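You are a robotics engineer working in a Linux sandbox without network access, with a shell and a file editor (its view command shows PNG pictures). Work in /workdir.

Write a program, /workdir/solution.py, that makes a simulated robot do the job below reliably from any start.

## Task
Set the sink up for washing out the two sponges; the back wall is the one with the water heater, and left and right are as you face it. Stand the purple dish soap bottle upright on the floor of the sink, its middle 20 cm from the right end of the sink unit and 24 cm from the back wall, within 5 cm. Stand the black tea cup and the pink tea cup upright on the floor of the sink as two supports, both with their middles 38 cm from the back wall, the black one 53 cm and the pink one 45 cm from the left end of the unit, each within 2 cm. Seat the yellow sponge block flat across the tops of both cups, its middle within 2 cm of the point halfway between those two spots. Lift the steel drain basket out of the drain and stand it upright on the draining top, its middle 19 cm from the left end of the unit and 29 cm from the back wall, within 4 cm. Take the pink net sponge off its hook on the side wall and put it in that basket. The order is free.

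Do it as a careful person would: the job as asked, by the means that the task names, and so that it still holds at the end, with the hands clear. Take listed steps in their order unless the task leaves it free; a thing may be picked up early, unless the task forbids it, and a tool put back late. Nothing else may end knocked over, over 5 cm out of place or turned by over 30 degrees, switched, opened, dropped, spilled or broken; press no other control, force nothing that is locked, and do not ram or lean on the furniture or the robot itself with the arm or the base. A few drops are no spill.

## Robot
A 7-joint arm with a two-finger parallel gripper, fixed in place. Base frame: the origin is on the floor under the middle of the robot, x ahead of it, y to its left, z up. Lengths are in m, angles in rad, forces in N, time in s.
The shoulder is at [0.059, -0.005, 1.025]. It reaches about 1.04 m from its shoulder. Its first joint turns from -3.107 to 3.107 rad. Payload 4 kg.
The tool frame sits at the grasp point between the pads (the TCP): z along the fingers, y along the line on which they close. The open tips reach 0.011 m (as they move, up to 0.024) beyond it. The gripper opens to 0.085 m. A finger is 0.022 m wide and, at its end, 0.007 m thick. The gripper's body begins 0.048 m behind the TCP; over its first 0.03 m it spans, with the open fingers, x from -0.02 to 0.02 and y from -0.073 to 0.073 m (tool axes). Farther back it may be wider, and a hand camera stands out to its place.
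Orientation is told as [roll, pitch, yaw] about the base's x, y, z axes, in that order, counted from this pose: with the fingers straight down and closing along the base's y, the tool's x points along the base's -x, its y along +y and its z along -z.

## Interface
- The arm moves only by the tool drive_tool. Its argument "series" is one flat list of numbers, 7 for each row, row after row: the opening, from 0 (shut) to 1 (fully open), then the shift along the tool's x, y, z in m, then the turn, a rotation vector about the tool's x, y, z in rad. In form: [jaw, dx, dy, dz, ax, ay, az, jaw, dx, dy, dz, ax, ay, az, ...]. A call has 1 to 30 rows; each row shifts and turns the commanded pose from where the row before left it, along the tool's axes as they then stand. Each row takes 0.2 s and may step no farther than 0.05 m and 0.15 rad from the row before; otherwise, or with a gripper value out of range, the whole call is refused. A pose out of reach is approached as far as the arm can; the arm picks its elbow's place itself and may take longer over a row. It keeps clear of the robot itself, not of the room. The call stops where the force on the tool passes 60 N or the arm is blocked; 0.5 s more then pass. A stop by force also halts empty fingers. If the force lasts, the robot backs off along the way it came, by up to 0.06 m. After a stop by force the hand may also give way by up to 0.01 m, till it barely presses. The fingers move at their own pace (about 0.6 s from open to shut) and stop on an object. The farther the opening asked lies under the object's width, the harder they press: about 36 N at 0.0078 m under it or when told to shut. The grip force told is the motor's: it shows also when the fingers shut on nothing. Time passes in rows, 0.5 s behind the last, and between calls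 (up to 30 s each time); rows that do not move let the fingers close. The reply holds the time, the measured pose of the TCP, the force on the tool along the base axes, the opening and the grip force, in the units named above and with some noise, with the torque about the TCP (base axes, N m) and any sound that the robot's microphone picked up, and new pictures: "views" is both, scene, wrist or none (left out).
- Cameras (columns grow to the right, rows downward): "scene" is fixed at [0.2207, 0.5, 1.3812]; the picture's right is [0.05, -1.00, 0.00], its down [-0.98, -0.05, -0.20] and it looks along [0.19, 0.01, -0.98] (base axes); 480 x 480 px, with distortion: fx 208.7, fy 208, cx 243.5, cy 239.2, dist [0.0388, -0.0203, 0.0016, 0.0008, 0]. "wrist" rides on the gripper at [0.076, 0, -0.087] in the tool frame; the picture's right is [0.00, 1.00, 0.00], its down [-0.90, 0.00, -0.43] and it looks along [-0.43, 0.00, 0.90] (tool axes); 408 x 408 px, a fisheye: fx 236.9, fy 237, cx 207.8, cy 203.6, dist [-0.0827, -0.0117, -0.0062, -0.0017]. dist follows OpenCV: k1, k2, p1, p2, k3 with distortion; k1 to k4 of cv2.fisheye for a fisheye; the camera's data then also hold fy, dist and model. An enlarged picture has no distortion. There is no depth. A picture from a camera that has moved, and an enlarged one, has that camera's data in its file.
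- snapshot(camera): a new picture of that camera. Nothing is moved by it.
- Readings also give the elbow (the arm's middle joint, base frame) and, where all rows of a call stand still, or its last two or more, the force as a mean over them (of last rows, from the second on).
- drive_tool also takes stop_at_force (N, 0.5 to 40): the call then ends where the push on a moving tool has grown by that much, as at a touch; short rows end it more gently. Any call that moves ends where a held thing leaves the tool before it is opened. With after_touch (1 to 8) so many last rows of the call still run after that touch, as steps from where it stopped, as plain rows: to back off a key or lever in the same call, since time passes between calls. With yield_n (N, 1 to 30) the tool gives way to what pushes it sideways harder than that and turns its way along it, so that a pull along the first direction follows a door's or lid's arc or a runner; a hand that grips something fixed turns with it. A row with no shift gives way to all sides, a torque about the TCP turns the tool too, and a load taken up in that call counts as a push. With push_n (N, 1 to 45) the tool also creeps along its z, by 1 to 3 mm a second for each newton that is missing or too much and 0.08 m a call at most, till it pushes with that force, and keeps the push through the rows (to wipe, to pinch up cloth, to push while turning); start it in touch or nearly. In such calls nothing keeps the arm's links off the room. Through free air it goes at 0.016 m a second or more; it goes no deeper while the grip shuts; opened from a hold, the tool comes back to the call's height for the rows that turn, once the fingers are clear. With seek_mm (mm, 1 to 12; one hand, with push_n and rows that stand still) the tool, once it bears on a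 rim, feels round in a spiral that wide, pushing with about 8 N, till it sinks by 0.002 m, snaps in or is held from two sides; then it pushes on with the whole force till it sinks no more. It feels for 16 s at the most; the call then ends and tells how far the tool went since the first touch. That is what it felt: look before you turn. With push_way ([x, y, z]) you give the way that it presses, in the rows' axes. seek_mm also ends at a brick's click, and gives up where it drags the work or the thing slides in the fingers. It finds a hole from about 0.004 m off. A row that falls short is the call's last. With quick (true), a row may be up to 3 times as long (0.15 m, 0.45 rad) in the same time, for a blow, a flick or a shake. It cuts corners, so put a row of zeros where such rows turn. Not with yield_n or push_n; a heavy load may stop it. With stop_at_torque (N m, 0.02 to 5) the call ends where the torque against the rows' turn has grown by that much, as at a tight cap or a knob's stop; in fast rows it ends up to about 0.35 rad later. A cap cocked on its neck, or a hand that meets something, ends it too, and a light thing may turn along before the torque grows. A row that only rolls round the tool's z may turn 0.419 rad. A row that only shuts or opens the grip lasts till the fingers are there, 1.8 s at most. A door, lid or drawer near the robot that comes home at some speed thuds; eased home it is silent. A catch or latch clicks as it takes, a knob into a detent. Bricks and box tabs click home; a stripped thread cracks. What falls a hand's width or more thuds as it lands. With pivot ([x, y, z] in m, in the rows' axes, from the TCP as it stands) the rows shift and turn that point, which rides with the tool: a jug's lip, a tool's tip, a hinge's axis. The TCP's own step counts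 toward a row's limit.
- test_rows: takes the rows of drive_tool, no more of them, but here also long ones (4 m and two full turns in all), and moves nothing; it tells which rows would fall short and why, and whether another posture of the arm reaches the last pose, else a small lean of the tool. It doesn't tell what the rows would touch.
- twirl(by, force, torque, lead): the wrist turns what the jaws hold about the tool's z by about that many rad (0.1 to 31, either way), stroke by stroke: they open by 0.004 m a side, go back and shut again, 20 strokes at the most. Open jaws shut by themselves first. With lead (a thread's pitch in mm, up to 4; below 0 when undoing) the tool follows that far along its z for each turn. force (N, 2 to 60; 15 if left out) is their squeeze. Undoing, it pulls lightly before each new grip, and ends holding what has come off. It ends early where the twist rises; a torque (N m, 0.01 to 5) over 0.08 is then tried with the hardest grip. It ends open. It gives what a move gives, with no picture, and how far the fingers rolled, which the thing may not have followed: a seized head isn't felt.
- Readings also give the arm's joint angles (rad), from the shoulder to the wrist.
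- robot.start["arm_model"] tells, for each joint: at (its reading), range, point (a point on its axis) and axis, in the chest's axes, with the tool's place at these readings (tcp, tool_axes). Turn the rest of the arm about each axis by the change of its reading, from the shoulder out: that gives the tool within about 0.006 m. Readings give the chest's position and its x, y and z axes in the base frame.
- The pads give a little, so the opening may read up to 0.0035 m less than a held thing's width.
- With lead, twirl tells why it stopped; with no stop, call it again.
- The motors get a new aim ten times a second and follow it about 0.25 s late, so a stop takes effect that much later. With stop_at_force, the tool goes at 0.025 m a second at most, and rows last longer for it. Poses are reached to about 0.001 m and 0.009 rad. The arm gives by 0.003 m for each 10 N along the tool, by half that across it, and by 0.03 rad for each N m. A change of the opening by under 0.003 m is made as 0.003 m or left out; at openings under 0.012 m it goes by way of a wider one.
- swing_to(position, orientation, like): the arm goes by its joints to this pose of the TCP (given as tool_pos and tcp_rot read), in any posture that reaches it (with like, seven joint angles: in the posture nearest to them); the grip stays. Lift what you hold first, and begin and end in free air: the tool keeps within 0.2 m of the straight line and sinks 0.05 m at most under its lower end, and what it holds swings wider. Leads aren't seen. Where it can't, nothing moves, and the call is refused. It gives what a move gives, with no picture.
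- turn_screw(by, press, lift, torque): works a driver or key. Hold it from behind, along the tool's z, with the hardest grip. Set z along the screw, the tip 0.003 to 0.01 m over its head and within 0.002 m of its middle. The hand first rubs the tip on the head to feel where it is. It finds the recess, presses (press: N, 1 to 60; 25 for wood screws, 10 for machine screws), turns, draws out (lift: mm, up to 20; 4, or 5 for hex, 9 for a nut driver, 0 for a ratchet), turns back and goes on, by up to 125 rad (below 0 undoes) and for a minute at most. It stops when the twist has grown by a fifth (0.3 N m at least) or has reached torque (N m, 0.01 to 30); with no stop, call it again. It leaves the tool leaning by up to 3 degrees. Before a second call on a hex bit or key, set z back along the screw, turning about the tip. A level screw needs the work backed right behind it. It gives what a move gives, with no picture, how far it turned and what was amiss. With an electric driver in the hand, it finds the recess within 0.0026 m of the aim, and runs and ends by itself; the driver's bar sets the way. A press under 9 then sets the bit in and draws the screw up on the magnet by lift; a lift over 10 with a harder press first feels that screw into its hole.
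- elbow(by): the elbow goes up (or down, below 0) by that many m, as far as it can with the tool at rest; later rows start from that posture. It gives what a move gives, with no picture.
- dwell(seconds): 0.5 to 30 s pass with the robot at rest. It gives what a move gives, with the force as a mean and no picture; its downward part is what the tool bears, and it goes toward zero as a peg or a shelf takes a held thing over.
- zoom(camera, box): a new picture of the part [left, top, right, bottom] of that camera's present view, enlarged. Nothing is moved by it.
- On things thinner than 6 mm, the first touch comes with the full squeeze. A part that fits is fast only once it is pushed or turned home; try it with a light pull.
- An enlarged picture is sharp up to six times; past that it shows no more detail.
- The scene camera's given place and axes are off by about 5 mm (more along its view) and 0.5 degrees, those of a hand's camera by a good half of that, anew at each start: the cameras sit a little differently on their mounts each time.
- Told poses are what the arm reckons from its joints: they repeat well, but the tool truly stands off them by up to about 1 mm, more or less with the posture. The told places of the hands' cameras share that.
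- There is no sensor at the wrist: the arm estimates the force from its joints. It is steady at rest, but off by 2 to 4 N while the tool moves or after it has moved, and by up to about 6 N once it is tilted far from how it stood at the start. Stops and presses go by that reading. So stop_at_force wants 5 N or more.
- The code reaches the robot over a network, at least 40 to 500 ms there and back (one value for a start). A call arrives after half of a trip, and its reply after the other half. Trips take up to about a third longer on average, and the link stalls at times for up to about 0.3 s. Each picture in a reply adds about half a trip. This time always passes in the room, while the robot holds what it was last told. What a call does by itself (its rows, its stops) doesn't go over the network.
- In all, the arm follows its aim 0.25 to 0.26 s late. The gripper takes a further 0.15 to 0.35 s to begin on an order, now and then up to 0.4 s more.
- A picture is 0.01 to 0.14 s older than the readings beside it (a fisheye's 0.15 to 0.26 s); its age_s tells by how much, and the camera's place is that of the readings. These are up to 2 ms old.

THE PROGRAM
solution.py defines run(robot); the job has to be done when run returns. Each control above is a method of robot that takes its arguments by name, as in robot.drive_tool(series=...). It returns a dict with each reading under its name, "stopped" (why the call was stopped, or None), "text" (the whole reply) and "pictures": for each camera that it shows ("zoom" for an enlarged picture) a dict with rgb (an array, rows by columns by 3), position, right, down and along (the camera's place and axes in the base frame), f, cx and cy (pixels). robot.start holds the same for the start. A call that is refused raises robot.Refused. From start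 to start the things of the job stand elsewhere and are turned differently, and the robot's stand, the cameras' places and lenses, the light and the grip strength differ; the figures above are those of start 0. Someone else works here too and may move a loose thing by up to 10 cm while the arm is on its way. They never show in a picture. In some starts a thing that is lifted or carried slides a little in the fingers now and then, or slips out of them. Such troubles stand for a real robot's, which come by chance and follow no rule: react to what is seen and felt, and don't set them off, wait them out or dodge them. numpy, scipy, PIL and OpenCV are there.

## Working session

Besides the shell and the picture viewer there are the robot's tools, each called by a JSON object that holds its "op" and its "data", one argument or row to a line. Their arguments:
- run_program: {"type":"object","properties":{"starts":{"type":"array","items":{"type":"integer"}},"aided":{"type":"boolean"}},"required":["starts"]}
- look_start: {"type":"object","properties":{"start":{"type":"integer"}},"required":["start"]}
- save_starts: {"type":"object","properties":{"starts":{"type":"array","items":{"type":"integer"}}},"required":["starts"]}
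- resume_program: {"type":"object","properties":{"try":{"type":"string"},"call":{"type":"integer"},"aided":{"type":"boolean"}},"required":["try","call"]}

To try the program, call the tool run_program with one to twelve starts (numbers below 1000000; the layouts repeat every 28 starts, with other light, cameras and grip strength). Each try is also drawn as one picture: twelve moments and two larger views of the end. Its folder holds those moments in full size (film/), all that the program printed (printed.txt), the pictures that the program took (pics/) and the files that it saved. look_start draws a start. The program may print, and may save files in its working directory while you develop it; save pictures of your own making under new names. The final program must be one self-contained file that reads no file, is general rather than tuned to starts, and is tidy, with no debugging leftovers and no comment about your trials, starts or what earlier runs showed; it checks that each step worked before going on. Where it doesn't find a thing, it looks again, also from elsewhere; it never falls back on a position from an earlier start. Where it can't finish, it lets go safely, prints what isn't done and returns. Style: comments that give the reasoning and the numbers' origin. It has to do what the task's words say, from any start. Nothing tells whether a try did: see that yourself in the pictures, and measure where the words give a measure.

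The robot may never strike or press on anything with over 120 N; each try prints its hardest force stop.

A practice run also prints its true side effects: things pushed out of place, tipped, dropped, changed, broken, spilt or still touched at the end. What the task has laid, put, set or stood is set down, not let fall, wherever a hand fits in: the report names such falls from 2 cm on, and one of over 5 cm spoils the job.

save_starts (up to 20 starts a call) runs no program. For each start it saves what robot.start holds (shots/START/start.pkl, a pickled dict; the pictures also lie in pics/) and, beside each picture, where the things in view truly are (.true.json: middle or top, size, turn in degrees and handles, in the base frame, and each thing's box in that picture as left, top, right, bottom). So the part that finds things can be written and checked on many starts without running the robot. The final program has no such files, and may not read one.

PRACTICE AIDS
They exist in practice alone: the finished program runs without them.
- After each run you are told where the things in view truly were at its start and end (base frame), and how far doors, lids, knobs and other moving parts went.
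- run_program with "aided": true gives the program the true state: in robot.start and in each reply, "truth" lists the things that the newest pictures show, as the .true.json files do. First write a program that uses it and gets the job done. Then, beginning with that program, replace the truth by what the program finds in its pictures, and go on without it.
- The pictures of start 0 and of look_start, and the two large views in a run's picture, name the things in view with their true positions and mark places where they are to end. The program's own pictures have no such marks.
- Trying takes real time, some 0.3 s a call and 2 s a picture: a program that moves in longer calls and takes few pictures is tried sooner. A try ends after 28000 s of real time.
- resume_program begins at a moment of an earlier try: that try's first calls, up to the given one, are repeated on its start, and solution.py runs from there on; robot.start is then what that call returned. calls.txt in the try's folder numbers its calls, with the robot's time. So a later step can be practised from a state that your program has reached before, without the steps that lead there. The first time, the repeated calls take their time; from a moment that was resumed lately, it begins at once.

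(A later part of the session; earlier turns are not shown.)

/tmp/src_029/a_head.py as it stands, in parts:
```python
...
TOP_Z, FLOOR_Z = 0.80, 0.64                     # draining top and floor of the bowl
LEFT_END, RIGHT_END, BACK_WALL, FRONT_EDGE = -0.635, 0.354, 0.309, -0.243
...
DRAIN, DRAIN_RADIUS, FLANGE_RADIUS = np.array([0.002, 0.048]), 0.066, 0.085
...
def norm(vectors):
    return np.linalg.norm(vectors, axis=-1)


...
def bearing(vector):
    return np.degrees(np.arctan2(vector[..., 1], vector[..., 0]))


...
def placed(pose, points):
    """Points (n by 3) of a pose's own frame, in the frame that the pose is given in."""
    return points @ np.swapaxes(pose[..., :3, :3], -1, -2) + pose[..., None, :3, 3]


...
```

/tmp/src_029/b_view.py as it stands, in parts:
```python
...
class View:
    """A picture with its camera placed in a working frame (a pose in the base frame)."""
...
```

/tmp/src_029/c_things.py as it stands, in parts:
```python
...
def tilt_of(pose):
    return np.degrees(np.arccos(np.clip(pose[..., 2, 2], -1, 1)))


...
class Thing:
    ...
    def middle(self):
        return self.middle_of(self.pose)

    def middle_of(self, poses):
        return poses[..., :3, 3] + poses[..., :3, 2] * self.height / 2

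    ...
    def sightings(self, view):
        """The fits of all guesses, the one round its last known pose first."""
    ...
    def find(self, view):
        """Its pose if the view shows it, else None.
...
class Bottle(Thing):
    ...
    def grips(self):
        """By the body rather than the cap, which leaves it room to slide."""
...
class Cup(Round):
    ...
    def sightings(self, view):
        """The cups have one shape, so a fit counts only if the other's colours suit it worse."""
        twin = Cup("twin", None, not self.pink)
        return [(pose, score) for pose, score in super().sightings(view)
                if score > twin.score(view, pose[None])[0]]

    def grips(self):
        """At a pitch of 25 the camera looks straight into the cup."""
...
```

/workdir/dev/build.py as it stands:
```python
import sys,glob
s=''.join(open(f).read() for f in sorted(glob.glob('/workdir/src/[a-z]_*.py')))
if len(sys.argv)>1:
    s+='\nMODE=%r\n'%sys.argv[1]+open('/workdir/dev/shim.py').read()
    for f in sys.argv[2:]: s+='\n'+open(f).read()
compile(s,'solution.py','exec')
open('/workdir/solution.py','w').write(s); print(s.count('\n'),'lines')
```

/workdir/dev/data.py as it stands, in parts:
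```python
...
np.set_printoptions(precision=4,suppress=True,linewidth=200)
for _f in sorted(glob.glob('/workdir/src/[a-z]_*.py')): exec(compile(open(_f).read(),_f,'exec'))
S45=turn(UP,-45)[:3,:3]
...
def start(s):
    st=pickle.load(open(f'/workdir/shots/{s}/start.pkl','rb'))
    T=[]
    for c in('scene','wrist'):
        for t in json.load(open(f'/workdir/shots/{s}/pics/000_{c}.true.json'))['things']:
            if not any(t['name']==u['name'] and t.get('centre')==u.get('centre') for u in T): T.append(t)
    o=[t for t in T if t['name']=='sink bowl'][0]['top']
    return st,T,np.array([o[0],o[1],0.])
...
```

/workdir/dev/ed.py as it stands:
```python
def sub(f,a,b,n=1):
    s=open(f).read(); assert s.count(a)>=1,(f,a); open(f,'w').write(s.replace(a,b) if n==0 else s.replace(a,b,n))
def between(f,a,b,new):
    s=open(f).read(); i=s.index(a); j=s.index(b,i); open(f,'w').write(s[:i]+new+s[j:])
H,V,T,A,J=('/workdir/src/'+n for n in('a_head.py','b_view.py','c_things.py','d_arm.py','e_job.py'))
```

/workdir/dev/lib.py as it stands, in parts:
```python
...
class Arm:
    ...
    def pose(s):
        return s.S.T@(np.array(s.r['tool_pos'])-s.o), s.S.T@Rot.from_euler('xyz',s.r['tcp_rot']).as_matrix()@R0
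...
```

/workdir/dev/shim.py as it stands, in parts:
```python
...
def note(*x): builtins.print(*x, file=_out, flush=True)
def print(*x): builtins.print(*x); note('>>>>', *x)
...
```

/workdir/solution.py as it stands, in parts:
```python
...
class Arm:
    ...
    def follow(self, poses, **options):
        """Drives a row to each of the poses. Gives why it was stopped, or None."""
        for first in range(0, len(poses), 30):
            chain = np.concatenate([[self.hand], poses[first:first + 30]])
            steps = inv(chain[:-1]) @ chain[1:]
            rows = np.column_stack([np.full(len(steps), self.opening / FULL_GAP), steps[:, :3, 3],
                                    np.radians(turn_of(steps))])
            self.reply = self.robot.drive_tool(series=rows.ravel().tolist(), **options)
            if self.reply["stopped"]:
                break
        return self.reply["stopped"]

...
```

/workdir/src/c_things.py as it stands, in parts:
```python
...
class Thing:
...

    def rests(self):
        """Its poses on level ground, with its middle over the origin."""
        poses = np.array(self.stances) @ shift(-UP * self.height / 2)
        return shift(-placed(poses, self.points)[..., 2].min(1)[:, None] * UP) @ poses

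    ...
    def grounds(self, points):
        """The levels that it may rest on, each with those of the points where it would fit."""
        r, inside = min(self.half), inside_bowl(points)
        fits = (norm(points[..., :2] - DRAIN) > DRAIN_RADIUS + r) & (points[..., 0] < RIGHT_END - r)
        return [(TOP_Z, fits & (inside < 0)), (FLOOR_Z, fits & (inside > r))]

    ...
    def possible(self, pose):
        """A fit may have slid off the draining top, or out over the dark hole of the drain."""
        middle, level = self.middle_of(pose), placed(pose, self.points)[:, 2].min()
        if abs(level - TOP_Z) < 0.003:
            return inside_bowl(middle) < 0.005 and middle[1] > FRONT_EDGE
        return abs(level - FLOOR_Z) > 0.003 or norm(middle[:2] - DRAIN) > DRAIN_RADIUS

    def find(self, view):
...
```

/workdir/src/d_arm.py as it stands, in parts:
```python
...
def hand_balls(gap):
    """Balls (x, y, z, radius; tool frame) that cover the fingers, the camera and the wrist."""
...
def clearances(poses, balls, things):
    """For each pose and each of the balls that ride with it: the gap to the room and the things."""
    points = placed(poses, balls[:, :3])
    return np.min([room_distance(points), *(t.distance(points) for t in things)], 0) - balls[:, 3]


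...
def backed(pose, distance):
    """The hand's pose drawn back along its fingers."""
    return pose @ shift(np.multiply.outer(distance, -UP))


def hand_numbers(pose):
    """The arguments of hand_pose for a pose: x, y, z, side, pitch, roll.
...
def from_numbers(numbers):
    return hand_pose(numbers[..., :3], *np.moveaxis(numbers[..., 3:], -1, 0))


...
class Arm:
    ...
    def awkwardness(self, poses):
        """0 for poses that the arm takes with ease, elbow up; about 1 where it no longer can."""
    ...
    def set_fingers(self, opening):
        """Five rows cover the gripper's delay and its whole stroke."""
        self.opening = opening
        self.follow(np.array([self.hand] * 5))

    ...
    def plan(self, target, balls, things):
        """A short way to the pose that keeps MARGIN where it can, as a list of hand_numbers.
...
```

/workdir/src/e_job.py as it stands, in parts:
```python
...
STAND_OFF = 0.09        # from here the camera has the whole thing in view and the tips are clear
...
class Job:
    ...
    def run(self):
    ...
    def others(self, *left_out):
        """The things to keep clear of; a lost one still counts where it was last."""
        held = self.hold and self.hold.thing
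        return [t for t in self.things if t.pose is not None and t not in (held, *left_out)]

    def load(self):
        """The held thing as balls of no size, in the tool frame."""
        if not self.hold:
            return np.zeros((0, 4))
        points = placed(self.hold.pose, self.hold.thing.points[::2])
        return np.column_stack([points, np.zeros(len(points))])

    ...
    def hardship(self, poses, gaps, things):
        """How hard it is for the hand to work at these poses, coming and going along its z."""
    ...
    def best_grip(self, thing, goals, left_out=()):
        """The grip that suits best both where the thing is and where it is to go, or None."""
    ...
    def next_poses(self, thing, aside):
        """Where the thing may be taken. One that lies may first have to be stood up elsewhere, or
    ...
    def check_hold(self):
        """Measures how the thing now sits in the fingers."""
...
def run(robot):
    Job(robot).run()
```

View /workdir/runs/036_start27/film.png

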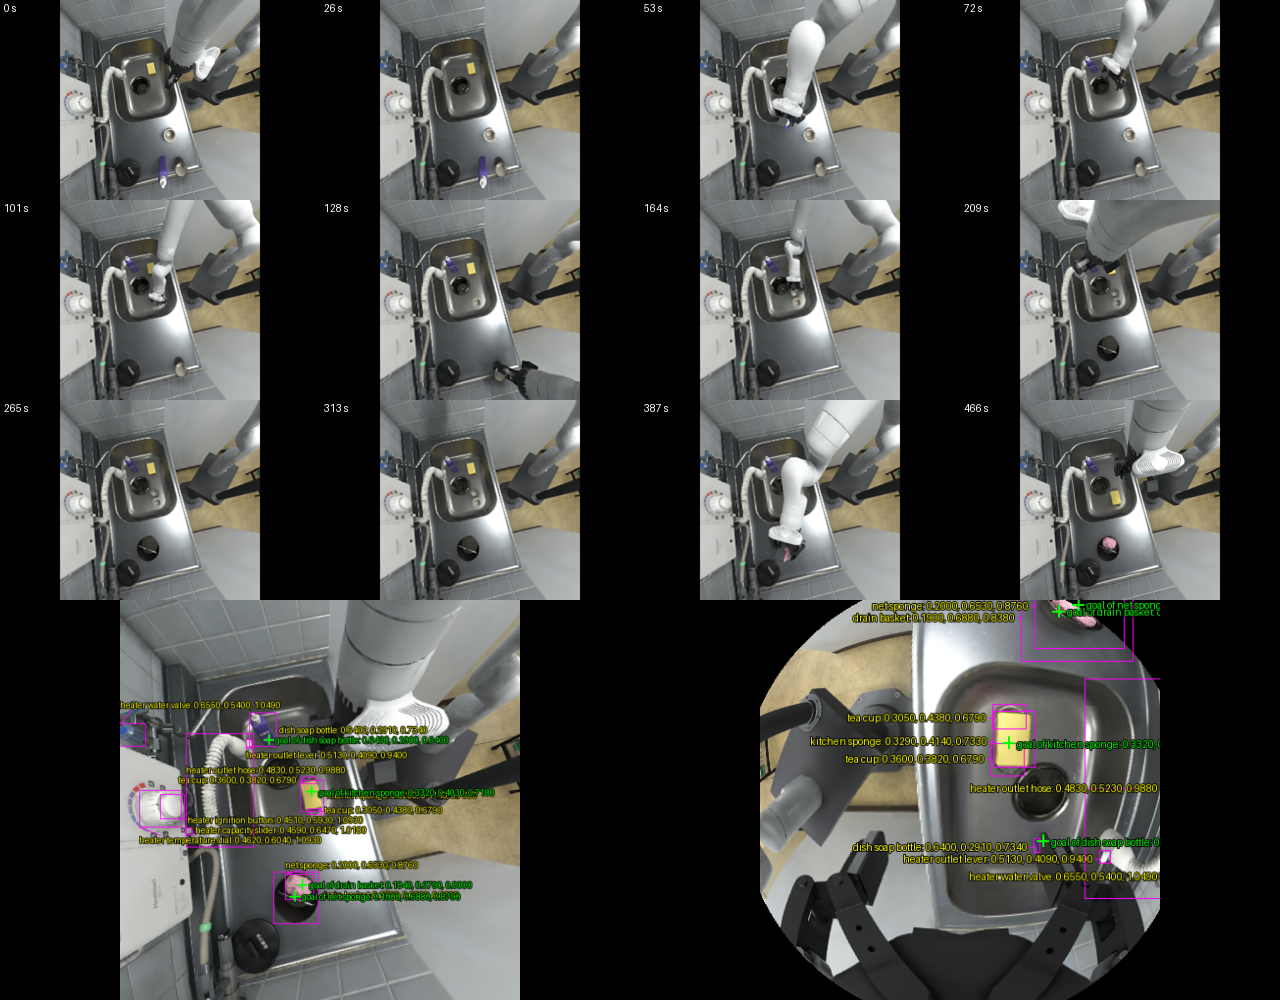

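```bash
cd /workdir && cat > dev/x7.py <<'E'
def before_run(job):
    rng=np.random.default_rng(int(job.robot.start['pictures']['wrist']['rgb'].sum()))
    armed={'soap bottle','net sponge'}
    travel=job.travel
    def t(pose):
        if job.hold and job.hold.thing.name in armed:
            name=job.hold.thing.name; armed.discard(name); a=job.arm
            way=a.plan(pose,np.vstack([hand_balls(a.gap),job.load()]),job.others())
            s=rng.uniform(.25,.8) if 'soap' in name else rng.uniform(.05,.95)
            p=way[int(s*(len(way)-1))].copy()
            if 'soap' in name: p[4]-=rng.uniform(10,25); p[2]+=.01
            travel(from_numbers(p)); note('>>>> TEST DROP',name,p.round(2)); a.set_fingers(.085); job.check_hold()
        return travel(pose)
    job.travel=t
    job.run()
E
python dev/build.py log dev/x7.py
```

```text
1666 lines
```

{"op": "run_program", "data": {
  "starts": [52,53,54,55],
  "aided": true
}}

```text
start 52: the program ran to its end; ended at 2243 s after 1113 calls; force stops 0; side effects: pink sponge was dropped, not set down; picture: runs/037_start52/film.png
truly, at the start (base frame, m): dish soap bottle middle [0.206, 0.59, 0.894], turned -87.0 degrees; sink bowl top [0.556, 0.279, 0.64], turned -45.0 degrees; tea cup middle [0.062, 0.59, 0.839], turned 127.0 degrees; tea cup middle [0.216, 0.465, 0.839], turned 146.0 degrees; kitchen sponge middle [0.587, 0.134, 0.655]; drain basket middle [0.591, 0.311, 0.588], turned -25.0 degrees; draining top top [0.198, 0.58, 0.8], turned -45.0 degrees; net sponge middle [0.733, -0.005, 1.163], turned -40.0 degrees; heater ignition button middle [0.522, 0.522, 1.093], slid to -0.0 (shut 0.0, open 0.005); heater temperature dial middle [0.533, 0.533, 1.093], turned to 100.0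 degrees (shut 0.0, open 200.0); heater outlet hose middle [0.553, 0.453, 0.988], turned to 0.0 degrees (shut 0.0, open 40.0); heater battery drawer middle [0.463, 0.71, 1.076], slid to 0.0 (shut 0.0, open 0.085); spare gas cock middle [0.366, 0.766, 0.897], turned to 0.0 degrees (shut 0.0, open 90.0); heater gas cock middle [0.304, 0.827, 1.007], turned to 90.0 degrees (shut 0.0, open 90.0)
truly, at the end (base frame, m): dish soap bottle middle [0.712, 0.222, 0.734], turned -105.0 degrees; sink bowl top [0.556, 0.279, 0.64], turned -45.0 degrees; tea cup middle [0.43, 0.304, 0.679], turned 128.0 degrees; tea cup middle [0.373, 0.361, 0.679], turned 136.0 degrees; kitchen sponge middle [0.401, 0.333, 0.733]; drain basket middle [0.255, 0.608, 0.838], turned 17.0 degrees; draining top top [0.198, 0.58, 0.8], turned -45.0 degrees; net sponge middle [0.509, 0.144, 0.659], turned 141.0 degrees; heater outlet lever middle [0.584, 0.338, 0.94], turned to 0.0 degrees (shut 0.0, open 70.0); heater outlet hose middle [0.553, 0.453, 0.988], turned to 0.0 degrees (shut 0.0, open 40.0); heater ignition button middle [0.522, 0.522, 1.093], slid to -0.0 (shut 0.0, open 0.005); heater temperature dial middle [0.533, 0.533, 1.093], turned to 100.0 degrees (shut 0.0, open 200.0); heater water valve middle [0.725, 0.47, 1.049], turned to 180.0 degrees (shut 0.0, open 180.0)
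truly, parts that move: heater ignition button slides from 0 (shut) to 5 (open) mm: -0 at the start, -0 to -0 on the way, -0 at the end; heater temperature dial turns from 0 (shut) to 200 (open) degrees: 100 at the start, 100 to 100 on the way, 100 at the end; heater outlet hose turns from 0 (shut) to 40 (open) degrees: 0 at the start, 0 to 0 on the way, 0 at the end; heater battery drawer slides from 0 (shut) to 85 (open) mm: 0 at the start, 0 to 0 on the way, 0 at the end; spare gas cock turns from 0 (shut) to 90 (open) degrees: 0 at the start, 0 to 0 on the way, 0 at the end; heater gas cock turns from 0 (shut) to 90 (open) degrees: 90 at the start, 90 to 90 on the way, 90 at the end; cold tap spout turns from 0 (shut) to 100 (open) degrees: 0 at the start, 0 to 0 on the way, 0 at the end; heater outlet lever turns from 0 (shut) to 70 (open) degrees: 0 at the start, 0 to 0 on the way, 0 at the end
soap bottle: it slipped out of the fingers
soap bottle: could not get the fingers round it
soap bottle: could not get the fingers round it
soap bottle: could not get the fingers round it
soap bottle: could not get the fingers round it
soap bottle: could not get the fingers round it
soap bottle: could not get the fingers round it
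soap bottle: could not get the fingers round it
black cup: it slipped out of the fingers
soap bottle: could not get the fingers round it
drain basket: no room for the hand
soap bottle: could not get the fingers round it
soap bottle: could not get the fingers round it
soap bottle: did not feel the ground where it should be
net sponge: it slipped out of the fingers
net sponge: no room for the hand
net sponge: no room for the hand
net sponge: no room for the hand
net sponge: no room for the hand
net sponge: no room for the hand
net sponge: no room for the hand
soap bottle: could not get the fingers round it
soap bottle: could not get the fingers round it
net sponge: no room for the hand
net sponge: no room for the hand
net sponge: no room for the hand
net sponge: no room for the hand
net sponge: no room for the hand
net sponge: no room for the hand
net sponge: no room for the hand
net sponge: no room for the hand
net sponge: no room for the hand
net sponge: no room for the hand
net sponge: no room for the hand
net sponge: no room for the hand
net sponge: no room for the hand
net sponge: no room for the hand
net sponge: no room for the hand
net sponge: no room for the hand
net sponge: no room for the hand
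net sponge: no room for the hand
net sponge: no room for the hand
net sponge: no room for the hand
net sponge: no room for the hand
net sponge: no room for the hand
net sponge: no room for the hand
net sponge: no room for the hand
Not done: net sponge

start 53: the program ran to its end; ended at 3898 s after 2188 calls; force stops 0; side effects: dish soap tipped; dish soap was dropped, not set down; dish soap bottle was let fall 21 cm into its place; picture: runs/037_start53/film.png
truly, at the start (base frame, m): dish soap bottle middle [0.215, 0.661, 0.894], turned 90.0 degrees; sink bowl top [0.556, 0.35, 0.64], turned -45.0 degrees; tea cup middle [0.106, 0.644, 0.839], turned -45.0 degrees; tea cup middle [0.249, 0.542, 0.839], turned -39.0 degrees; kitchen sponge middle [0.587, 0.205, 0.655]; drain basket middle [0.591, 0.382, 0.588], turned -25.0 degrees; draining top top [0.198, 0.651, 0.8], turned -45.0 degrees; net sponge middle [0.733, 0.066, 1.163], turned -40.0 degrees; heater ignition button middle [0.522, 0.593, 1.093], slid to -0.0 (shut 0.0, open 0.005); heater outlet hose middle [0.553, 0.523, 0.988], turned to 0.0 degrees (shut 0.0, open 40.0); heater temperature dial middle [0.532, 0.604, 1.093], turned to 100.0 degrees (shut 0.0, open 200.0)
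truly, at the end (base frame, m): dish soap bottle middle [0.579, 0.382, 0.654], turned 67.0 degrees; sink bowl top [0.556, 0.35, 0.64], turned -45.0 degrees; tea cup middle [0.433, 0.375, 0.679], turned -34.0 degrees; tea cup middle [0.376, 0.433, 0.679], turned -46.0 degrees; kitchen sponge middle [0.407, 0.404, 0.733]; drain basket middle [0.591, 0.382, 0.588], turned -25.0 degrees; draining top top [0.198, 0.651, 0.8], turned -45.0 degrees; net sponge middle [0.733, 0.066, 1.163], turned -40.0 degrees; heater outlet lever middle [0.584, 0.409, 0.94], turned to 0.0 degrees (shut 0.0, open 70.0); heater outlet hose middle [0.553, 0.523, 0.988], turned to 0.0 degrees (shut 0.0, open 40.0); heater ignition button middle [0.522, 0.593, 1.093], slid to -0.0 (shut 0.0, open 0.005); heater temperature dial middle [0.532, 0.604, 1.093], turned to 100.0 degrees (shut 0.0, open 200.0); heater water valve middle [0.725, 0.541, 1.049], turned to 180.0 degrees (shut 0.0, open 180.0)
truly, parts that move: heater ignition button slides from 0 (shut) to 5 (open) mm: -0 at the start, -0 to -0 on the way, -0 at the end; heater outlet hose turns from 0 (shut) to 40 (open) degrees: 0 at the start, 0 to 0 on the way, 0 at the end; heater temperature dial turns from 0 (shut) to 200 (open) degrees: 100 at the start, 100 to 100 on the way, 100 at the end; cold tap spout turns from 0 (shut) to 100 (open) degrees: 0 at the start, 0 to 0 on the way, 0 at the end; heater outlet lever turns from 0 (shut) to 70 (open) degrees: 0 at the start, 0 to 0 on the way, 0 at the end; heater battery drawer slides from 0 (shut) to 85 (open) mm: 0 at the start, 0 to 0 on the way, 0 at the end; spare gas cock turns from 0 (shut) to 90 (open) degrees: 0 at the start, 0 to 0 on the way, 0 at the end; heater capacity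 slider slides from 0 (shut) to 32 (open) mm: 32 at the start, 32 to 32 on the way, 32 at the end
o room for the hand
drain basket: no room for the hand
soap bottle: could not get the fingers round it
soap bottle: could not get the fingers round it
soap bottle: could not get the fingers round it
soap bottle: could not get the fingers round it
soap bottle: could not get the fingers round it
soap bottle: could not get the fingers round it
soap bottle: could not get the fingers round it
soap bottle: could not get the fingers round it
soap bottle: could not get the fingers round it
soap bottle: could not get the fingers round it
soap bottle: could not get the fingers round it
soap bottle: could not get the fingers round it
drain basket: no room for the hand
drain basket: could not get the fingers round it
drain basket: no room for the hand
soap bottle: could not get the fingers round it
soap bottle: could not get the fingers round it
soap bottle: could not get the fingers round it
soap bottle: could not get the fingers round it
soap bottle: could not get the fingers round it
soap bottle: could not get the fingers round it
soap bottle: could not get the fingers round it
soap bottle: could not get the fingers round it
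soap bottle: could not get the fingers round it
soap bottle: could not get the fingers round it
soap bottle: could not get the fingers round it
soap bottle: could not get the fingers round it
soap bottle: could not get the fingers round it
soap bottle: could not get the fingers round it
soap bottle: could not get the fingers round it
soap bottle: could not get the fingers round it
soap bottle: could not get the fingers round it
soap bottle: could not get the fingers round it
soap bottle: could not get the fingers round it
soap bottle: could not get the fingers round it
soap bottle: could not get the fingers round it
soap bottle: could not get the fingers round it
soap bottle: could not get the fingers round it
soap bottle: could not get the fingers round it
soap bottle: could not get the fingers round it
soap bottle: could not get the fingers round it
soap bottle: could not get the fingers round it
soap bottle: could not get the fingers round it
drain basket: no room for the hand
soap bottle: could not get the fingers round it
soap bottle: could not get the fingers round it
soap bottle: could not get the fingers round it
drain basket: no room for the hand
soap bottle: could not get the fingers round it
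soap bottle: could not get the fingers round it
soap bottle: could not get the fingers round it
Not done: soap bottle, drain basket, net sponge

start 54: the program did not end by itself; ended at 11137 s after 5120 calls; force stops 0; side effects: dish soap tipped; dish soap was dropped, not set down; dish soap bottle was let fall 18 cm into its place; picture: runs/037_start54/film.png
truly, at the start (base frame, m): dish soap bottle middle [0.085, 0.665, 0.894], turned -7.0 degrees; sink bowl top [0.485, 0.279, 0.64], turned -45.0 degrees; tea cup middle [-0.007, 0.603, 0.839], turned -145.0 degrees; tea cup middle [0.119, 0.519, 0.839], turned 31.0 degrees; kitchen sponge middle [0.516, 0.135, 0.655]; drain basket middle [0.52, 0.311, 0.588], turned -25.0 degrees; draining top top [0.127, 0.58, 0.8], turned -45.0 degrees; net sponge middle [0.662, -0.005, 1.163], turned -40.0 degrees; heater ignition button middle [0.451, 0.522, 1.093], slid to -0.0 (shut 0.0, open 0.005); heater temperature dial middle [0.462, 0.533, 1.093], turned to 100.0 degrees (shut 0.0, open 200.0); heater outlet hose middle [0.483, 0.453, 0.988], turned to 0.0 degrees (shut 0.0, open 40.0); heater battery drawer middle [0.392, 0.71, 1.076], slid to 0.0 (shut 0.0, open 0.085); spare gas cock middle [0.295, 0.766, 0.897], turned to 0.0 degrees (shut 0.0, open 90.0); heater outlet lever middle [0.513, 0.338, 0.94], turned to 0.0 degrees (shut 0.0, open 70.0); heater gas cock middle [0.233, 0.827, 1.007], turned to 90.0 degrees (shut 0.0, open 90.0); drain lid middle [0.215, 0.806, 0.813], turned -20.0 degrees
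truly, at the end (base frame, m): dish soap bottle middle [0.573, 0.308, 0.658], turned -110.0 degrees; sink bowl top [0.485, 0.279, 0.64], turned -45.0 degrees; tea cup middle [0.358, 0.309, 0.679], turned 104.0 degrees; tea cup middle [0.303, 0.363, 0.679], turned 36.0 degrees; kitchen sponge middle [0.329, 0.339, 0.733]; drain basket middle [0.52, 0.311, 0.588], turned -25.0 degrees; draining top top [0.127, 0.58, 0.8], turned -45.0 degrees; net sponge middle [0.662, -0.005, 1.163], turned -40.0 degrees; heater outlet hose middle [0.483, 0.453, 0.988], turned to 0.0 degrees (shut 0.0, open 40.0); heater outlet lever middle [0.513, 0.338, 0.94], turned to 0.0 degrees (shut 0.0, open 70.0); heater ignition button middle [0.451, 0.522, 1.093], slid to -0.0 (shut 0.0, open 0.005); heater temperature dial middle [0.462, 0.533, 1.093], turned to 100.0 degrees (shut 0.0, open 200.0); heater capacity slider middle [0.459, 0.576, 1.018], slid to 0.032 (shut 0.0, open 0.032); heater water valve middle [0.655, 0.47, 1.049], turned to 180.0 degrees (shut 0.0, open 180.0); cold tap handle middle [0.693, 0.432, 1.042], turned to 0.0 degrees (shut 0.0, open 150.0); cold tap spout middle [0.675, 0.344, 0.922], turned to 0.0 degrees (shut 0.0, open 100.0)
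truly, parts that move: heater ignition button slides from 0 (shut) to 5 (open) mm: -0 at the start, -0 to -0 on the way, -0 at the end; heater temperature dial turns from 0 (shut) to 200 (open) degrees: 100 at the start, 100 to 100 on the way, 100 at the end; heater outlet hose turns from 0 (shut) to 40 (open) degrees: 0 at the start, 0 to 0 on the way, 0 at the end; heater battery drawer slides from 0 (shut) to 85 (open) mm: 0 at the start, 0 to 0 on the way, 0 at the end; spare gas cock turns from 0 (shut) to 90 (open) degrees: 0 at the start, 0 to 0 on the way, 0 at the end; heater outlet lever turns from 0 (shut) to 70 (open) degrees: 0 at the start, 0 to 0 on the way, 0 at the end; heater gas cock turns from 0 (shut) to 90 (open) degrees: 90 at the start, 90 to 90 on the way, 90 at the end; cold tap spout turns from 0 (shut) to 100 (open) degrees: 0 at the start, 0 to 0 on the way, 0 at the end
soap bottle: it slipped out of the fingers
soap bottle: could not get the fingers round it
soap bottle: could not get the fingers round it
soap bottle: could not get the fingers round it
soap bottle: could not get the fingers round it
soap bottle: could not get the fingers round it
soap bottle: could not get the fingers round it
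soap bottle: could not get the fingers round it
drain basket: could not get the fingers round it
drain basket: could not get the fingers round it
drain basket: could not get the fingers round it
drain basket: could not get the fingers round it
drain basket: could not get the fingers round it
drain basket: no room for the hand
drain basket: no room for the hand
drain basket: could not get the fingers round it
soap bottle: could not get the fingers round it
soap bottle: could not get the fingers round it
soap bottle: could not get the fingers round it
soap bottle: could not get the fingers round it
soap bottle: could not get the fingers round it
soap bottle: could not get the fingers round it
soap bottle: could not get the fingers round it
soap bottle: could not get the fingers round it
drain basket: could not get the fingers round it
drain basket: could not get the fingers round it
drain basket: could not get the fingers round it
drain basket: could not get the fingers round it
drain basket: could not get the fingers round it
drain basket: could not get the fingers round it
drain basket: could not get the fingers round it
drain basket: no room for the hand
soap bottle: could not get the fingers round it
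soap bottle: could not get the fingers round it
soap bottle: could not get the fingers round it
soap bottle: could not get the fingers round it
soap bottle: could not get the fingers round it
soap bottle: could not get the fingers round it
soap bottle: could not get the fingers round it
soap bottle: could not get the fingers round it
soap bottle: could not get the fingers round it
soap bottle: could not get the fingers round it
soap bottle: could not get the fingers round it
soap bottle: could not get the fingers round it
soap bottle: could not get the fingers round it
soap bottle: could not get the fingers round it
soap bottle: could not get the fingers round it

start 55: the program ran to its end; ended at 4141 s after 2412 calls; force stops 0; side effects: dish soap tipped; dish soap was dropped, not set down; dish soap bottle was let fall 23 cm into its place; picture: runs/037_start55/film.png
truly, at the start (base frame, m): dish soap bottle middle [0.077, 0.721, 0.894], turned -56.0 degrees; sink bowl top [0.485, 0.349, 0.64], turned -45.0 degrees; tea cup middle [-0.003, 0.675, 0.839], turned 165.0 degrees; tea cup middle [0.128, 0.565, 0.839], turned -135.0 degrees; kitchen sponge middle [0.516, 0.205, 0.655]; drain basket middle [0.52, 0.382, 0.588], turned -25.0 degrees; draining top top [0.127, 0.651, 0.8], turned -45.0 degrees; net sponge middle [0.662, 0.066, 1.163], turned -40.0 degrees; cold tap spout middle [0.676, 0.415, 0.922], turned to 0.0 degrees (shut 0.0, open 100.0)
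truly, at the end (base frame, m): dish soap bottle middle [0.509, 0.407, 0.654], turned -101.0 degrees; sink bowl top [0.485, 0.349, 0.64], turned -45.0 degrees; tea cup middle [0.362, 0.382, 0.679], turned 124.0 degrees; tea cup middle [0.309, 0.432, 0.679], turned -138.0 degrees; kitchen sponge middle [0.332, 0.412, 0.733]; drain basket middle [0.52, 0.381, 0.588], turned -25.0 degrees; draining top top [0.127, 0.651, 0.8], turned -45.0 degrees; heater outlet lever middle [0.513, 0.409, 0.94], turned to 0.0 degrees (shut 0.0, open 70.0); heater outlet hose middle [0.483, 0.523, 0.988], turned to 0.0 degrees (shut 0.0, open 40.0); heater ignition button middle [0.451, 0.593, 1.093], slid to -0.0 (shut 0.0, open 0.005); heater temperature dial middle [0.462, 0.603, 1.093], turned to 100.0 degrees (shut 0.0, open 200.0); heater capacity slider middle [0.459, 0.647, 1.018], slid to 0.032 (shut 0.0, open 0.032); heater water valve middle [0.655, 0.54, 1.049], turned to 180.0 degrees (shut 0.0, open 180.0); cold tap spout middle [0.676, 0.415, 0.922], turned to 0.0 degrees (shut 0.0, open 100.0)
truly, parts that move: cold tap spout turns from 0 (shut) to 100 (open) degrees: 0 at the start, 0 to 0 on the way, 0 at the end; heater outlet hose turns from 0 (shut) to 40 (open) degrees: 0 at the start, 0 to 0 on the way, 0 at the end; heater ignition button slides from 0 (shut) to 5 (open) mm: -0 at the start, -0 to -0 on the way, -0 at the end; heater temperature dial turns from 0 (shut) to 200 (open) degrees: 100 at the start, 100 to 100 on the way, 100 at the end; heater capacity slider slides from 0 (shut) to 32 (open) mm: 32 at the start, 32 to 32 on the way, 32 at the end; heater outlet lever turns from 0 (shut) to 70 (open) degrees: 0 at the start, 0 to 0 on the way, 0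 at the end; heater battery drawer slides from 0 (shut) to 85 (open) mm: 0 at the start, 0 to 0 on the way, 0 at the end; spare gas cock turns from 0 (shut) to 90 (open) degrees: 0 at the start, 0 to 0 on the way, 0 at the end
sket: could not get the fingers round it
drain basket: could not get the fingers round it
drain basket: could not get the fingers round it
soap bottle: could not get the fingers round it
soap bottle: could not get the fingers round it
soap bottle: could not get the fingers round it
soap bottle: could not get the fingers round it
soap bottle: could not get the fingers round it
soap bottle: could not get the fingers round it
soap bottle: could not get the fingers round it
soap bottle: could not get the fingers round it
drain basket: could not get the fingers round it
drain basket: could not get the fingers round it
drain basket: could not get the fingers round it
drain basket: could not get the fingers round it
soap bottle: could not get the fingers round it
drain basket: could not get the fingers round it
drain basket: could not get the fingers round it
drain basket: could not get the fingers round it
soap bottle: could not get the fingers round it
soap bottle: could not get the fingers round it
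soap bottle: could not get the fingers round it
soap bottle: could not get the fingers round it
soap bottle: could not get the fingers round it
soap bottle: could not get the fingers round it
soap bottle: could not get the fingers round it
soap bottle: could not get the fingers round it
drain basket: could not get the fingers round it
drain basket: could not get the fingers round it
drain basket: could not get the fingers round it
drain basket: could not get the fingers round it
drain basket: could not get the fingers round it
drain basket: no room for the hand
drain basket: could not get the fingers round it
drain basket: could not get the fingers round it
soap bottle: could not get the fingers round it
soap bottle: could not get the fingers round it
soap bottle: could not get the fingers round it
soap bottle: could not get the fingers round it
soap bottle: could not get the fingers round it
soap bottle: could not get the fingers round it
soap bottle: could not get the fingers round it
soap bottle: could not get the fingers round it
drain basket: could not get the fingers round it
drain basket: could not get the fingers round it
drain basket: could not get the fingers round it
drain basket: could not get the fingers round it
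drain basket: could not get the fingers round it
drain basket: could not get the fingers round it
drain basket: could not get the fingers round it
drain basket: could not get the fingers round it
Not done: soap bottle, drain basket, net sponge
```

```bash
cd /workdir; for d in runs/033_* runs/034_* runs/037_*; do echo $d $(stat -c %y $d/solution.py | cut -c12-19) $(stat -c %y $d/film.png | cut -c12-19); done; f=runs/037_start52/out.txt; n=$(grep -n "TEST DROP" $f | head -1 | cut -d: -f1); tail -n +$n $f | grep -v "look\|elbow\|unseen\|cup\|yellow\|basket" | sed 's/gap.*F \[[^]]*\]//; s/drive_tool/d/; s/ q \[[^]]*\]//' | cut -c1-140 | sed -n 1,48p
```

```text
runs/033_start42 06:21:24 00:00:00
runs/033_start43 06:21:25 00:00:00
runs/033_start44 06:21:25 00:00:00
runs/033_start45 06:19:56 00:00:00
runs/033_start46 06:19:56 00:00:00
runs/033_start47 06:21:21 00:00:00
runs/033_start48 06:19:55 00:00:00
runs/033_start49 06:19:56 00:00:00
runs/034_start36 06:43:24 00:00:00
runs/034_start43 06:43:25 00:00:00
runs/034_start50 06:43:25 00:00:00
runs/034_start51 06:43:25 00:00:00
runs/037_start52 07:51:52 00:00:00
runs/037_start53 07:51:51 00:00:00
runs/037_start54 07:51:52 00:00:00
runs/037_start55 07:51:49 00:00:00
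>>>> TEST DROP soap bottle [ -0.2   -0.02   0.95 124.36  26.29  -0.97]
  #30 d t=64 [ -0.201  -0.019   0.949 124.493  26.357  -0.638]  el -0.06  heard: thud
  #31 d t=67 [ -0.201  -0.019   0.949 124.493  26.357  -0.638]  el -0.06 
  #32 d t=69 [ -0.18   -0.052   1.03  124.466  26.414  -0.744]  el -0.05 
  #33 d t=71 [ -0.18   -0.052   1.029 124.479  26.414  -0.691]  el -0.05 
>>>> soap bottle: it slipped out of the fingers
search soap bottle
  #34 d t=74 [-0.224 -0.073  0.968 84.591 27.789 -0.264]  el 0.01 
  #35 d t=76 [-0.246 -0.083  0.938 65.218 29.279 -0.47 ]  el 0.04 
  #36 d t=78 [-0.269 -0.094  0.907 44.621 30.195  0.259]  el 0.06 
   at soap bottle [-0.119 -0.018  0.64 ] 2.0 tilt 0 scores [0.17] [0.56 0.48 0.41] err [-81. -32.  11.] 75 BIGERR
move soap bottle
pick soap bottle
  #38 d t=81 [-0.226 -0.057  0.875 23.426 35.122 -0.25 ]  el 0.09 
  #39 d t=83 [-0.184 -0.02   0.841  2.26  39.935 -0.   ]  el 0.10 
close_in soap bottle
   at soap bottle [-0.101 -0.002  0.64 ] 12.0 tilt 0 scores [0.45] [0.56] err [-63. -16.  11.] 85 BIGERR
  #42 d t=86 [-0.185 -0.02   0.841  2.317 39.935 -0.   ]  el 0.06 
  #43 d t=87 [-0.165 -0.016  0.843 11.646 40.107  0.238]  el 0.06 
close_in soap bottle
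   at soap bottle [-0.106 -0.002  0.64 ] 20.0 tilt 0 scores [0.5] [0.5] err [-68. -16.  11.] -87 BIGERR
  #45 d t=90 [-0.139 -0.015  0.806 20.146 39.993 -0.238]  el 0.08 
   at soap bottle [-0.103 -0.003  0.64 ] 16.0 tilt 0 scores [0.45] [0.44] err [-65. -18.  11.] 89 BIGERR
  #47 d t=93 [-0.111 -0.005  0.773 16.355 39.706 -0.   ]  el 0.08 
   at soap bottle [-0.091  0.004  0.64 ] 16.0 tilt 0 scores [0.39] [0.34] err [-53. -10.  11.] 89 BIGERR
  #49 d t=96 [-0.165 -0.016  0.843 11.261 39.994  0.667]  el 0.07 
  #50 d t=98 [-0.153 -0.014  0.842 16.078 40.279 -0.238]  el 0.07 
close_in soap bottle
   at soap bottle [-0.103 -0.002  0.64 ] 17.0 tilt 0 scores [0.5] [0.52] err [-65. -16.  11.] -90 BIGERR
  #52 d t=100 [-0.138 -0.013  0.807 16.886 39.935 -0.095]  el 0.08 
   at soap bottle [-0.103 -0.003  0.64 ] 21.0 tilt 0 scores [0.48] [0.47] err [-65. -17.  11.] -86 BIGERR
  #54 d t=103 [-0.109 -0.006  0.773 20.98  40.222  0.095]  el 0.09 
   at soap bottle [-0.091  0.004  0.64 ] 13.0 tilt 0 scores [0.39] [0.35] err [-53. -10.  11.] 86 BIGERR
  #56 d t=106 [-0.153 -0.013  0.842 16.427 40.222 -0.095]  el 0.07 
  #57 d t=108 [-0.155 -0.01   0.842 13.01  40.108 -0.571]  el 0.06 
close_in soap bottle
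   at soap bottle [-0.102  0.     0.64 ] 17.0 tilt 0 scores [0.51] [0.53] err [-64. -14.  11.] -90 BIGERR
  #59 d t=110 [-0.137 -0.011  0.807 16.797 39.821  0.096]  el 0.07 
   at soap bottle [-0.103 -0.002  0.64 ] 20.0 tilt 0 scores [0.45] [0.48] err [-65. -16.  11.] -87 BIGERR
  #61 d t=113 [-0.11  -0.005  0.773 20.126 39.993  0.238]  el 0.09 
   at soap bottle [-0.091  0.004  0.64 ] 13.0 tilt 0 scores [0.38] [0.34] err [-53. -10.  11.] 86 BIGERR
  #63 d t=116 [-0.155 -0.011  0.842 12.958 39.993 -0.429]  el 0.07 
  #64 d t=118 [-0.154 -0.011  0.841 12.86  40.222  0.   ]  el 0.07 
close_in soap bottle
   at soap bottle [-0.102 -0.003  0.64 ] 9.0 tilt 0 scores [0.52] [0.51] err [-64. -17.  11.] 82 BIGERR
  #66 d t=120 [-0.138 -0.008  0.807  9.25  40.279  0.   ]  el 0.07 
   at soap bottle [-0.104 -0.001  0.64 ] 21.0 tilt 0 scores [0.47] [0.48] err [-66. -15.  11.] -86 BIGERR
  #68 d t=123 [-0.111 -0.004  0.773 20.567 39.592  0.335]  el 0.09 
```

```bash
cd /workdir && for s in 52 53 54 55; do echo == $s; grep "TEST DROP" runs/037_start$s/out.txt; grep "at soap bottle" runs/037_start$s/out.txt | sed -n 6,15p | cut -c1-120; grep -c "unseen soap" runs/037_start$s/out.txt; done; grep "at net" runs/037_start52/out.txt | tail -2 | cut -c1-120
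```

```text
== 52
>>>> TEST DROP soap bottle [ -0.2   -0.02   0.95 124.36  26.29  -0.97]
>>>> TEST DROP net sponge [ 0.   -0.07  1.11 75.79 38.33  0.09]
   at soap bottle [-0.101 -0.002  0.64 ] 12.0 tilt 0 scores [0.45] [0.56] err [-63. -16.  11.] 85 BIGERR
   at soap bottle [-0.106 -0.002  0.64 ] 20.0 tilt 0 scores [0.5] [0.5] err [-68. -16.  11.] -87 BIGERR
   at soap bottle [-0.103 -0.003  0.64 ] 16.0 tilt 0 scores [0.45] [0.44] err [-65. -18.  11.] 89 BIGERR
   at soap bottle [-0.091  0.004  0.64 ] 16.0 tilt 0 scores [0.39] [0.34] err [-53. -10.  11.] 89 BIGERR
   at soap bottle [-0.103 -0.002  0.64 ] 17.0 tilt 0 scores [0.5] [0.52] err [-65. -16.  11.] -90 BIGERR
   at soap bottle [-0.103 -0.003  0.64 ] 21.0 tilt 0 scores [0.48] [0.47] err [-65. -17.  11.] -86 BIGERR
   at soap bottle [-0.091  0.004  0.64 ] 13.0 tilt 0 scores [0.39] [0.35] err [-53. -10.  11.] 86 BIGERR
   at soap bottle [-0.102  0.     0.64 ] 17.0 tilt 0 scores [0.51] [0.53] err [-64. -14.  11.] -90 BIGERR
   at soap bottle [-0.103 -0.002  0.64 ] 20.0 tilt 0 scores [0.45] [0.48] err [-65. -16.  11.] -87 BIGERR
   at soap bottle [-0.091  0.004  0.64 ] 13.0 tilt 0 scores [0.38] [0.34] err [-53. -10.  11.] 86 BIGERR
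9
== 53
>>>> TEST DROP soap bottle [ -0.13  -0.     0.92 122.07  32.22  -1.71]
   at soap bottle [-0.06   0.012  0.64 ] -161.0 tilt 0 scores [0.41] [0.56] err [-56. -24.  15.] 87 BIGERR
   at soap bottle [-0.061  0.012  0.64 ] -162.0 tilt 0 scores [0.56] [0.44] err [-57. -24.  15.] 86 BIGERR
   at soap bottle [-0.062  0.012  0.64 ] -159.0 tilt 0 scores [0.5] [0.44 0.05] err [-58. -24.  15.] 89 BIGERR
   at soap bottle [-0.058  0.004  0.64 ] -167.0 tilt 0 scores [0.54] [0.51 0.24 0.23] err [-54. -32.  15.] 81 BIGERR
   at soap bottle [-0.061  0.012  0.64 ] -157.0 tilt 0 scores [0.57] [0.57] err [-57. -24.  15.] -89 BIGERR
   at soap bottle [-0.062  0.012  0.64 ] -153.0 tilt 0 scores [0.49] [0.48 0.06] err [-58. -24.  15.] -85 BIGERR
   at soap bottle [-0.068  0.008  0.64 ] 112.0 tilt 0 scores [0.51] [0.51 0.25 0.22] err [-63. -28.  15.] -0 BIGERR
   at soap bottle [-0.06  0.01  0.64] -159.0 tilt 0 scores [0.39] [0.54] err [-55. -26.  15.] 89 BIGERR
   at soap bottle [-0.06   0.011  0.64 ] -161.0 tilt 0 scores [0.55] [0.55] err [-56. -25.  15.] 87 BIGERR
   at soap bottle [-0.062  0.012  0.64 ] -158.0 tilt 0 scores [0.5] [0.5  0.05] err [-57. -24.  15.] 90 BIGERR
69
== 54
>>>> TEST DROP soap bottle [ -0.02  -0.01   0.87 108.22  23.15   0.92]
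   at soap bottle [-0.071  0.012  0.64 ] 113.0 tilt 0 scores [0.42] [0.43 0.36 0.33] err [-119.  -69.   15.] -7 BIGERR
   at soap bottle [-0.074  0.01   0.64 ] 105.0 tilt 0 scores [0.42] [0.41 0.37 0.28] err [-122.  -71.   15.] -15 BIGERR
   at soap bottle [-0.072  0.011  0.64 ] 103.0 tilt 0 scores [0.4] [0.42 0.34 0.29] err [-119.  -71.   15.] -17 BIGERR
   at soap bottle [-0.071  0.011  0.64 ] 106.0 tilt 0 scores [0.42] [0.42 0.3 ] err [-119.  -71.   15.] -14 BIGERR
   at soap bottle [-0.071  0.015  0.64 ] 2.0 tilt 0 scores [0.4] [0.41 0.39 0.3 ] err [-119.  -67.   15.] 62 BIGERR
   at soap bottle [-0.078  0.01   0.64 ] 65.0 tilt 0 scores [0.39] [0.39 0.33 0.28] err [-126.  -71.   15.] -55 BIGERR
   at soap bottle [-0.07   0.014  0.64 ] 70.0 tilt 0 scores [0.43] [0.43 0.37 0.34] err [-119.  -67.   15.] -50 BIGERR
   at soap bottle [-0.066  0.018  0.64 ] 63.0 tilt 0 scores [0.43] [0.42 0.38 0.37] err [-114.  -64.   15.] -57 BIGERR
   at soap bottle [-0.062  0.022  0.64 ] 61.0 tilt 0 scores [0.42] [0.41 0.33 0.31] err [-110.  -60.   15.] -59 BIGERR
   at soap bottle [-0.07   0.015  0.64 ] 69.0 tilt 0 scores [0.43] [0.42 0.35 0.3 ] err [-119.  -67.   15.] -51 BIGERR
942
== 55
>>>> TEST DROP soap bottle [ -0.15  -0.01   0.93 132.76  28.29  -1.04]
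   at soap bottle [-0.076  0.029  0.64 ] 30.0 tilt 0 scores [0.56] [0.55] err [-56. -23.  19.] -90 BIGERR
   at soap bottle [-0.076  0.023  0.64 ] 28.0 tilt 0 scores [0.53] [0.51] err [-55. -28.  19.] 88 BIGERR
   at soap bottle [-0.073  0.02   0.64 ] 24.0 tilt 0 scores [0.45] [0.47] err [-53. -32.  19.] 84 BIGERR
   at soap bottle [-0.066  0.031  0.64 ] 28.0 tilt 0 scores [0.37] [0.26 0.06] err [-45. -20.  19.] 88 BIGERR
   at soap bottle [-0.076  0.022  0.64 ] 30.0 tilt 0 scores [0.53] [0.53] err [-56. -29.  19.] -90 BIGERR
   at soap bottle [-0.075  0.021  0.64 ] 26.0 tilt 0 scores [0.45] [0.46] err [-55. -31.  19.] 86 BIGERR
   at soap bottle [-0.079  0.035  0.64 ] -62.0 tilt 0 scores [0.37] [0.47 0.04] err [-58. -17.  19.] -2 BIGERR
   at soap bottle [-0.076  0.025  0.64 ] 22.0 tilt 0 scores [0.28] [0.54] err [-56. -27.  19.] 82 BIGERR
   at soap bottle [-0.076  0.025  0.64 ] 28.0 tilt 0 scores [0.51] [0.54] err [-55. -27.  19.] 88 BIGERR
   at soap bottle [-0.073  0.02   0.64 ] 20.0 tilt 0 scores [0.47] [0.45] err [-53. -32.  19.] 80 BIGERR
17
   at net sponge [-0.013 -0.131  0.657] 1.0 tilt 90 scores [0.75] [0.75 0.67 0.67] err [-77.  -2.  34.] -5 BIGERR
   at net sponge [-0.014 -0.132  0.657] -0.0 tilt 90 scores [0.73] [0.73 0.66 0.66] err [-77.  -3.  34.] -6 BIGERR
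```

```bash
cd /workdir && rm -rf /tmp/src_037 && cp -r src /tmp/src_037 && python - <<'E'
exec(open('/workdir/dev/ed.py').read())
sub(T,'''        fits = (norm(points[..., :2] - DRAIN) > DRAIN_RADIUS + r) & (points[..., 0] < RIGHT_END - r)
''','''        fits = (norm(points[..., :2] - DRAIN) > DRAIN_RADIUS + r) | self.spans_drain()
        fits &= points[..., 0] < RIGHT_END - r
''')
sub(T,'''    def rests(self):
''','''    def spans_drain(self):
        """Whether it is long enough to lie across the drain."""
        return self.height > 2 * DRAIN_RADIUS

    def rests(self):
''')
sub(T,'''        return abs(level - FLOOR_Z) > 0.003 or norm(middle[:2] - DRAIN) > DRAIN_RADIUS
''','''        if abs(level - FLOOR_Z) > 0.003 or (self.spans_drain() and tilt_of(pose) > 45):
            return True
        return norm(middle[:2] - DRAIN) > DRAIN_RADIUS
''')
E
cat > dev/t_b.py <<'E'
import sys,glob,pickle,time
exec(''.join(open(f).read() for f in sorted(glob.glob('/workdir/src/[a-z]_*.py'))))
np.set_printoptions(precision=3,suppress=True,linewidth=200)
for s in sys.argv[1:]:
    L=pickle.load(open(f'/workdir/runs/037_start{s}/log.pkl','rb'))
    i0=next(i for i,e in enumerate(L) if e['tag'].startswith('search:soap'))
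    idx=[i for i in range(i0,len(L)) if L[i]['tag'].startswith(('search:soap','survey'))][:4]+[i0+1,i0+3,i0+4]
    for i in idx:
        e=L[i]; v=View(e['picture'],e['frame'],e['gap']); b=Bottle('b'); b.pose=L[i0]['poses']['soap bottle']; b.lost=True
        tr=[t for t in e['truth'] if t['name']=='dish soap bottle']
        c=placed(inv(e['frame']),np.array([tr[0]['centre']]))[0] if tr else None
        S=b.sightings(v); up=max([x for p,x in S if tilt_of(p)<45],default=0); ly=max([(x,k) for k,(p,x) in enumerate(S) if tilt_of(p)>45],default=(0,0))
        p=b.find(v)
        print(s,i,e['tag'][:8],'up %.2f ly %.2f'%(up,ly[0]),'lyerr',None if c is None or not S else (1000*(b.middle_of(S[ly[1]][0])-c)).round(),'axis %.0f'%bearing(S[ly[1]][0][:3,2]) if S else '','->',None if p is None else round(float(tilt_of(p))),'true tilt',tr and tr[0].get('tilt'),flush=True)
E
(timeout 100 python dev/t_b.py 52 55 > /tmp/b1.txt 2>&1 & timeout 100 python dev/t_b.py 53 > /tmp/b2.txt 2>&1; wait); cat /tmp/b1.txt /tmp/b2.txt
```

```text
52 9 search:s up 0.55 ly 0.64 lyerr [0. 1. 1.] axis 17 -> 0 true tilt 96
52 23 search:s up 0.61 ly 0.69 lyerr [-1. -1.  1.] axis 15 -> 0 true tilt 96
52 36 search:s up 0.56 ly 0.69 lyerr [0. 0. 1.] axis 15 -> 90 true tilt 96
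52 49 search:s up 0.60 ly 0.71 lyerr [0. 0. 1.] axis 15 -> 0 true tilt 96
52 10 close_in up 0.56 ly 0.72 lyerr [2. 0. 1.] axis 15 -> 90 true tilt 96
52 12 close_in up 0.44 ly 0.80 lyerr [1. 1. 1.] axis 16 -> 90 true tilt 96
52 13 close_in up 0.34 ly 0.81 lyerr [3. 2. 1.] axis 16 -> 90 true tilt 96
55 9 search:s up 0.54 ly 0.63 lyerr [3. 4. 5.] axis 29 -> 0 true tilt 97
55 21 search:s up 0.46 ly 0.75 lyerr [2. 5. 5.] axis 30 -> 90 true tilt 97
55 32 search:s up 0.49 ly 0.74 lyerr [3. 5. 5.] axis 30 -> 90 true tilt 97
55 43 search:s up 0.53 ly 0.73 lyerr [2. 4. 5.] axis 30 -> 90 true tilt 97
55 10 close_in up 0.56 ly 0.76 lyerr [5. 2. 5.] axis 31 -> 90 true tilt 97
55 12 close_in up 0.46 ly 0.74 lyerr [5. 3. 5.] axis 28 -> 90 true tilt 97
55 13 close_in up 0.36 ly 0.81 lyerr [4. 3. 5.] axis 29 -> 90 true tilt 97
53 9 search:s up 0.59 ly 0.54 lyerr [ 7. -0.  5.] axis 21 -> 0 true tilt 95
53 10 search:s up 0.00 ly 0.71 lyerr [-1.  3.  5.] axis 23 -> 90 true tilt 95
53 15 search:s up 0.00 ly 0.62 lyerr [6. 0. 5.] axis 19 -> 90 true tilt 95
53 19 search:s up 0.00 ly 0.63 lyerr [5. 1. 5.] axis 19 -> 90 true tilt 95
53 10 search:s up 0.00 ly 0.71 lyerr [-1.  3.  5.] axis 23 -> 90 true tilt 95
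53 12 close_in up 0.09 ly 0.68 lyerr [ 7. -1.  5.] axis 22 -> 90 true tilt 95
53 13 close_in up 0.05 ly 0.69 lyerr [5. 0. 5.] axis 25 -> 90 true tilt 95
```

```bash
cd /workdir && cat > dev/t_n.py <<'E'
import sys,glob,pickle,types
exec(''.join(open(f).read() for f in sorted(glob.glob('/workdir/src/[a-z]_*.py'))))
np.set_printoptions(precision=3,suppress=True,linewidth=200)
L=pickle.load(open('/workdir/runs/037_start52/log.pkl','rb')); e=L[-1]
st=pickle.load(open('/workdir/shots/0/start.pkl','rb'))
job=Job(types.SimpleNamespace(start=st)); job.arm.frame=e['frame']
for t in job.things: t.pose=e['poses'][t.name]; t.lost=False
net=job.things[4]; print(net.middle, bearing(net.pose[:3,2]))
obst=job.others(net,*net.supports); goals=job.next_poses(net,False)
best=[]
for grip,w,c in net.grips():
    pick=net.pose@grip; balls=np.vstack([hand_balls(g) for g in (net.opening,w)])
    line=backed(pick[None],np.linspace(0,STAND_OFF,4)); room=clearances(line,balls,obst)
    k=np.unravel_index(room.argmin(),room.shape)
    best.append((room.min(),balls[k[1]],job.arm.awkwardness(line).max(),job.hardship(pick,(net.opening,w),obst),hand_numbers(pick)))
for b in sorted(best,key=lambda b:-b[0])[:6]: print(*b)
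print(job.best_grip(net,goals) is not None)
E
timeout 60 python dev/t_n.py
```

```text
[ 0.046 -0.132  0.657] -2.0437787418493273e-14
-0.00031163416271439825 [-0.006  0.024  0.016  0.005] 0.0 inf [  0.072  -0.127   0.668 180.     -0.     20.   ]
-0.00031163416271439825 [-0.006  0.024  0.016  0.005] 0.0 inf [  0.046  -0.127   0.668 180.     -0.     20.   ]
-0.0007882954990628922 [ 0.006 -0.024  0.016  0.005] 0.0 inf [  0.074  -0.127   0.668  -0.882  -4.795 -20.025]
-0.0007882954990628922 [ 0.006 -0.024  0.016  0.005] 0.0 inf [  0.048  -0.127   0.668  -0.882  -4.795 -20.025]
-0.001231856527694082 [-0.006 -0.024  0.016  0.005] 0.0 inf [  0.07   -0.127   0.668   1.768   9.589 -20.099]
-0.001231856527694082 [-0.006 -0.024  0.016  0.005] 0.0 inf [  0.044  -0.127   0.668   1.768   9.589 -20.099]
False
```

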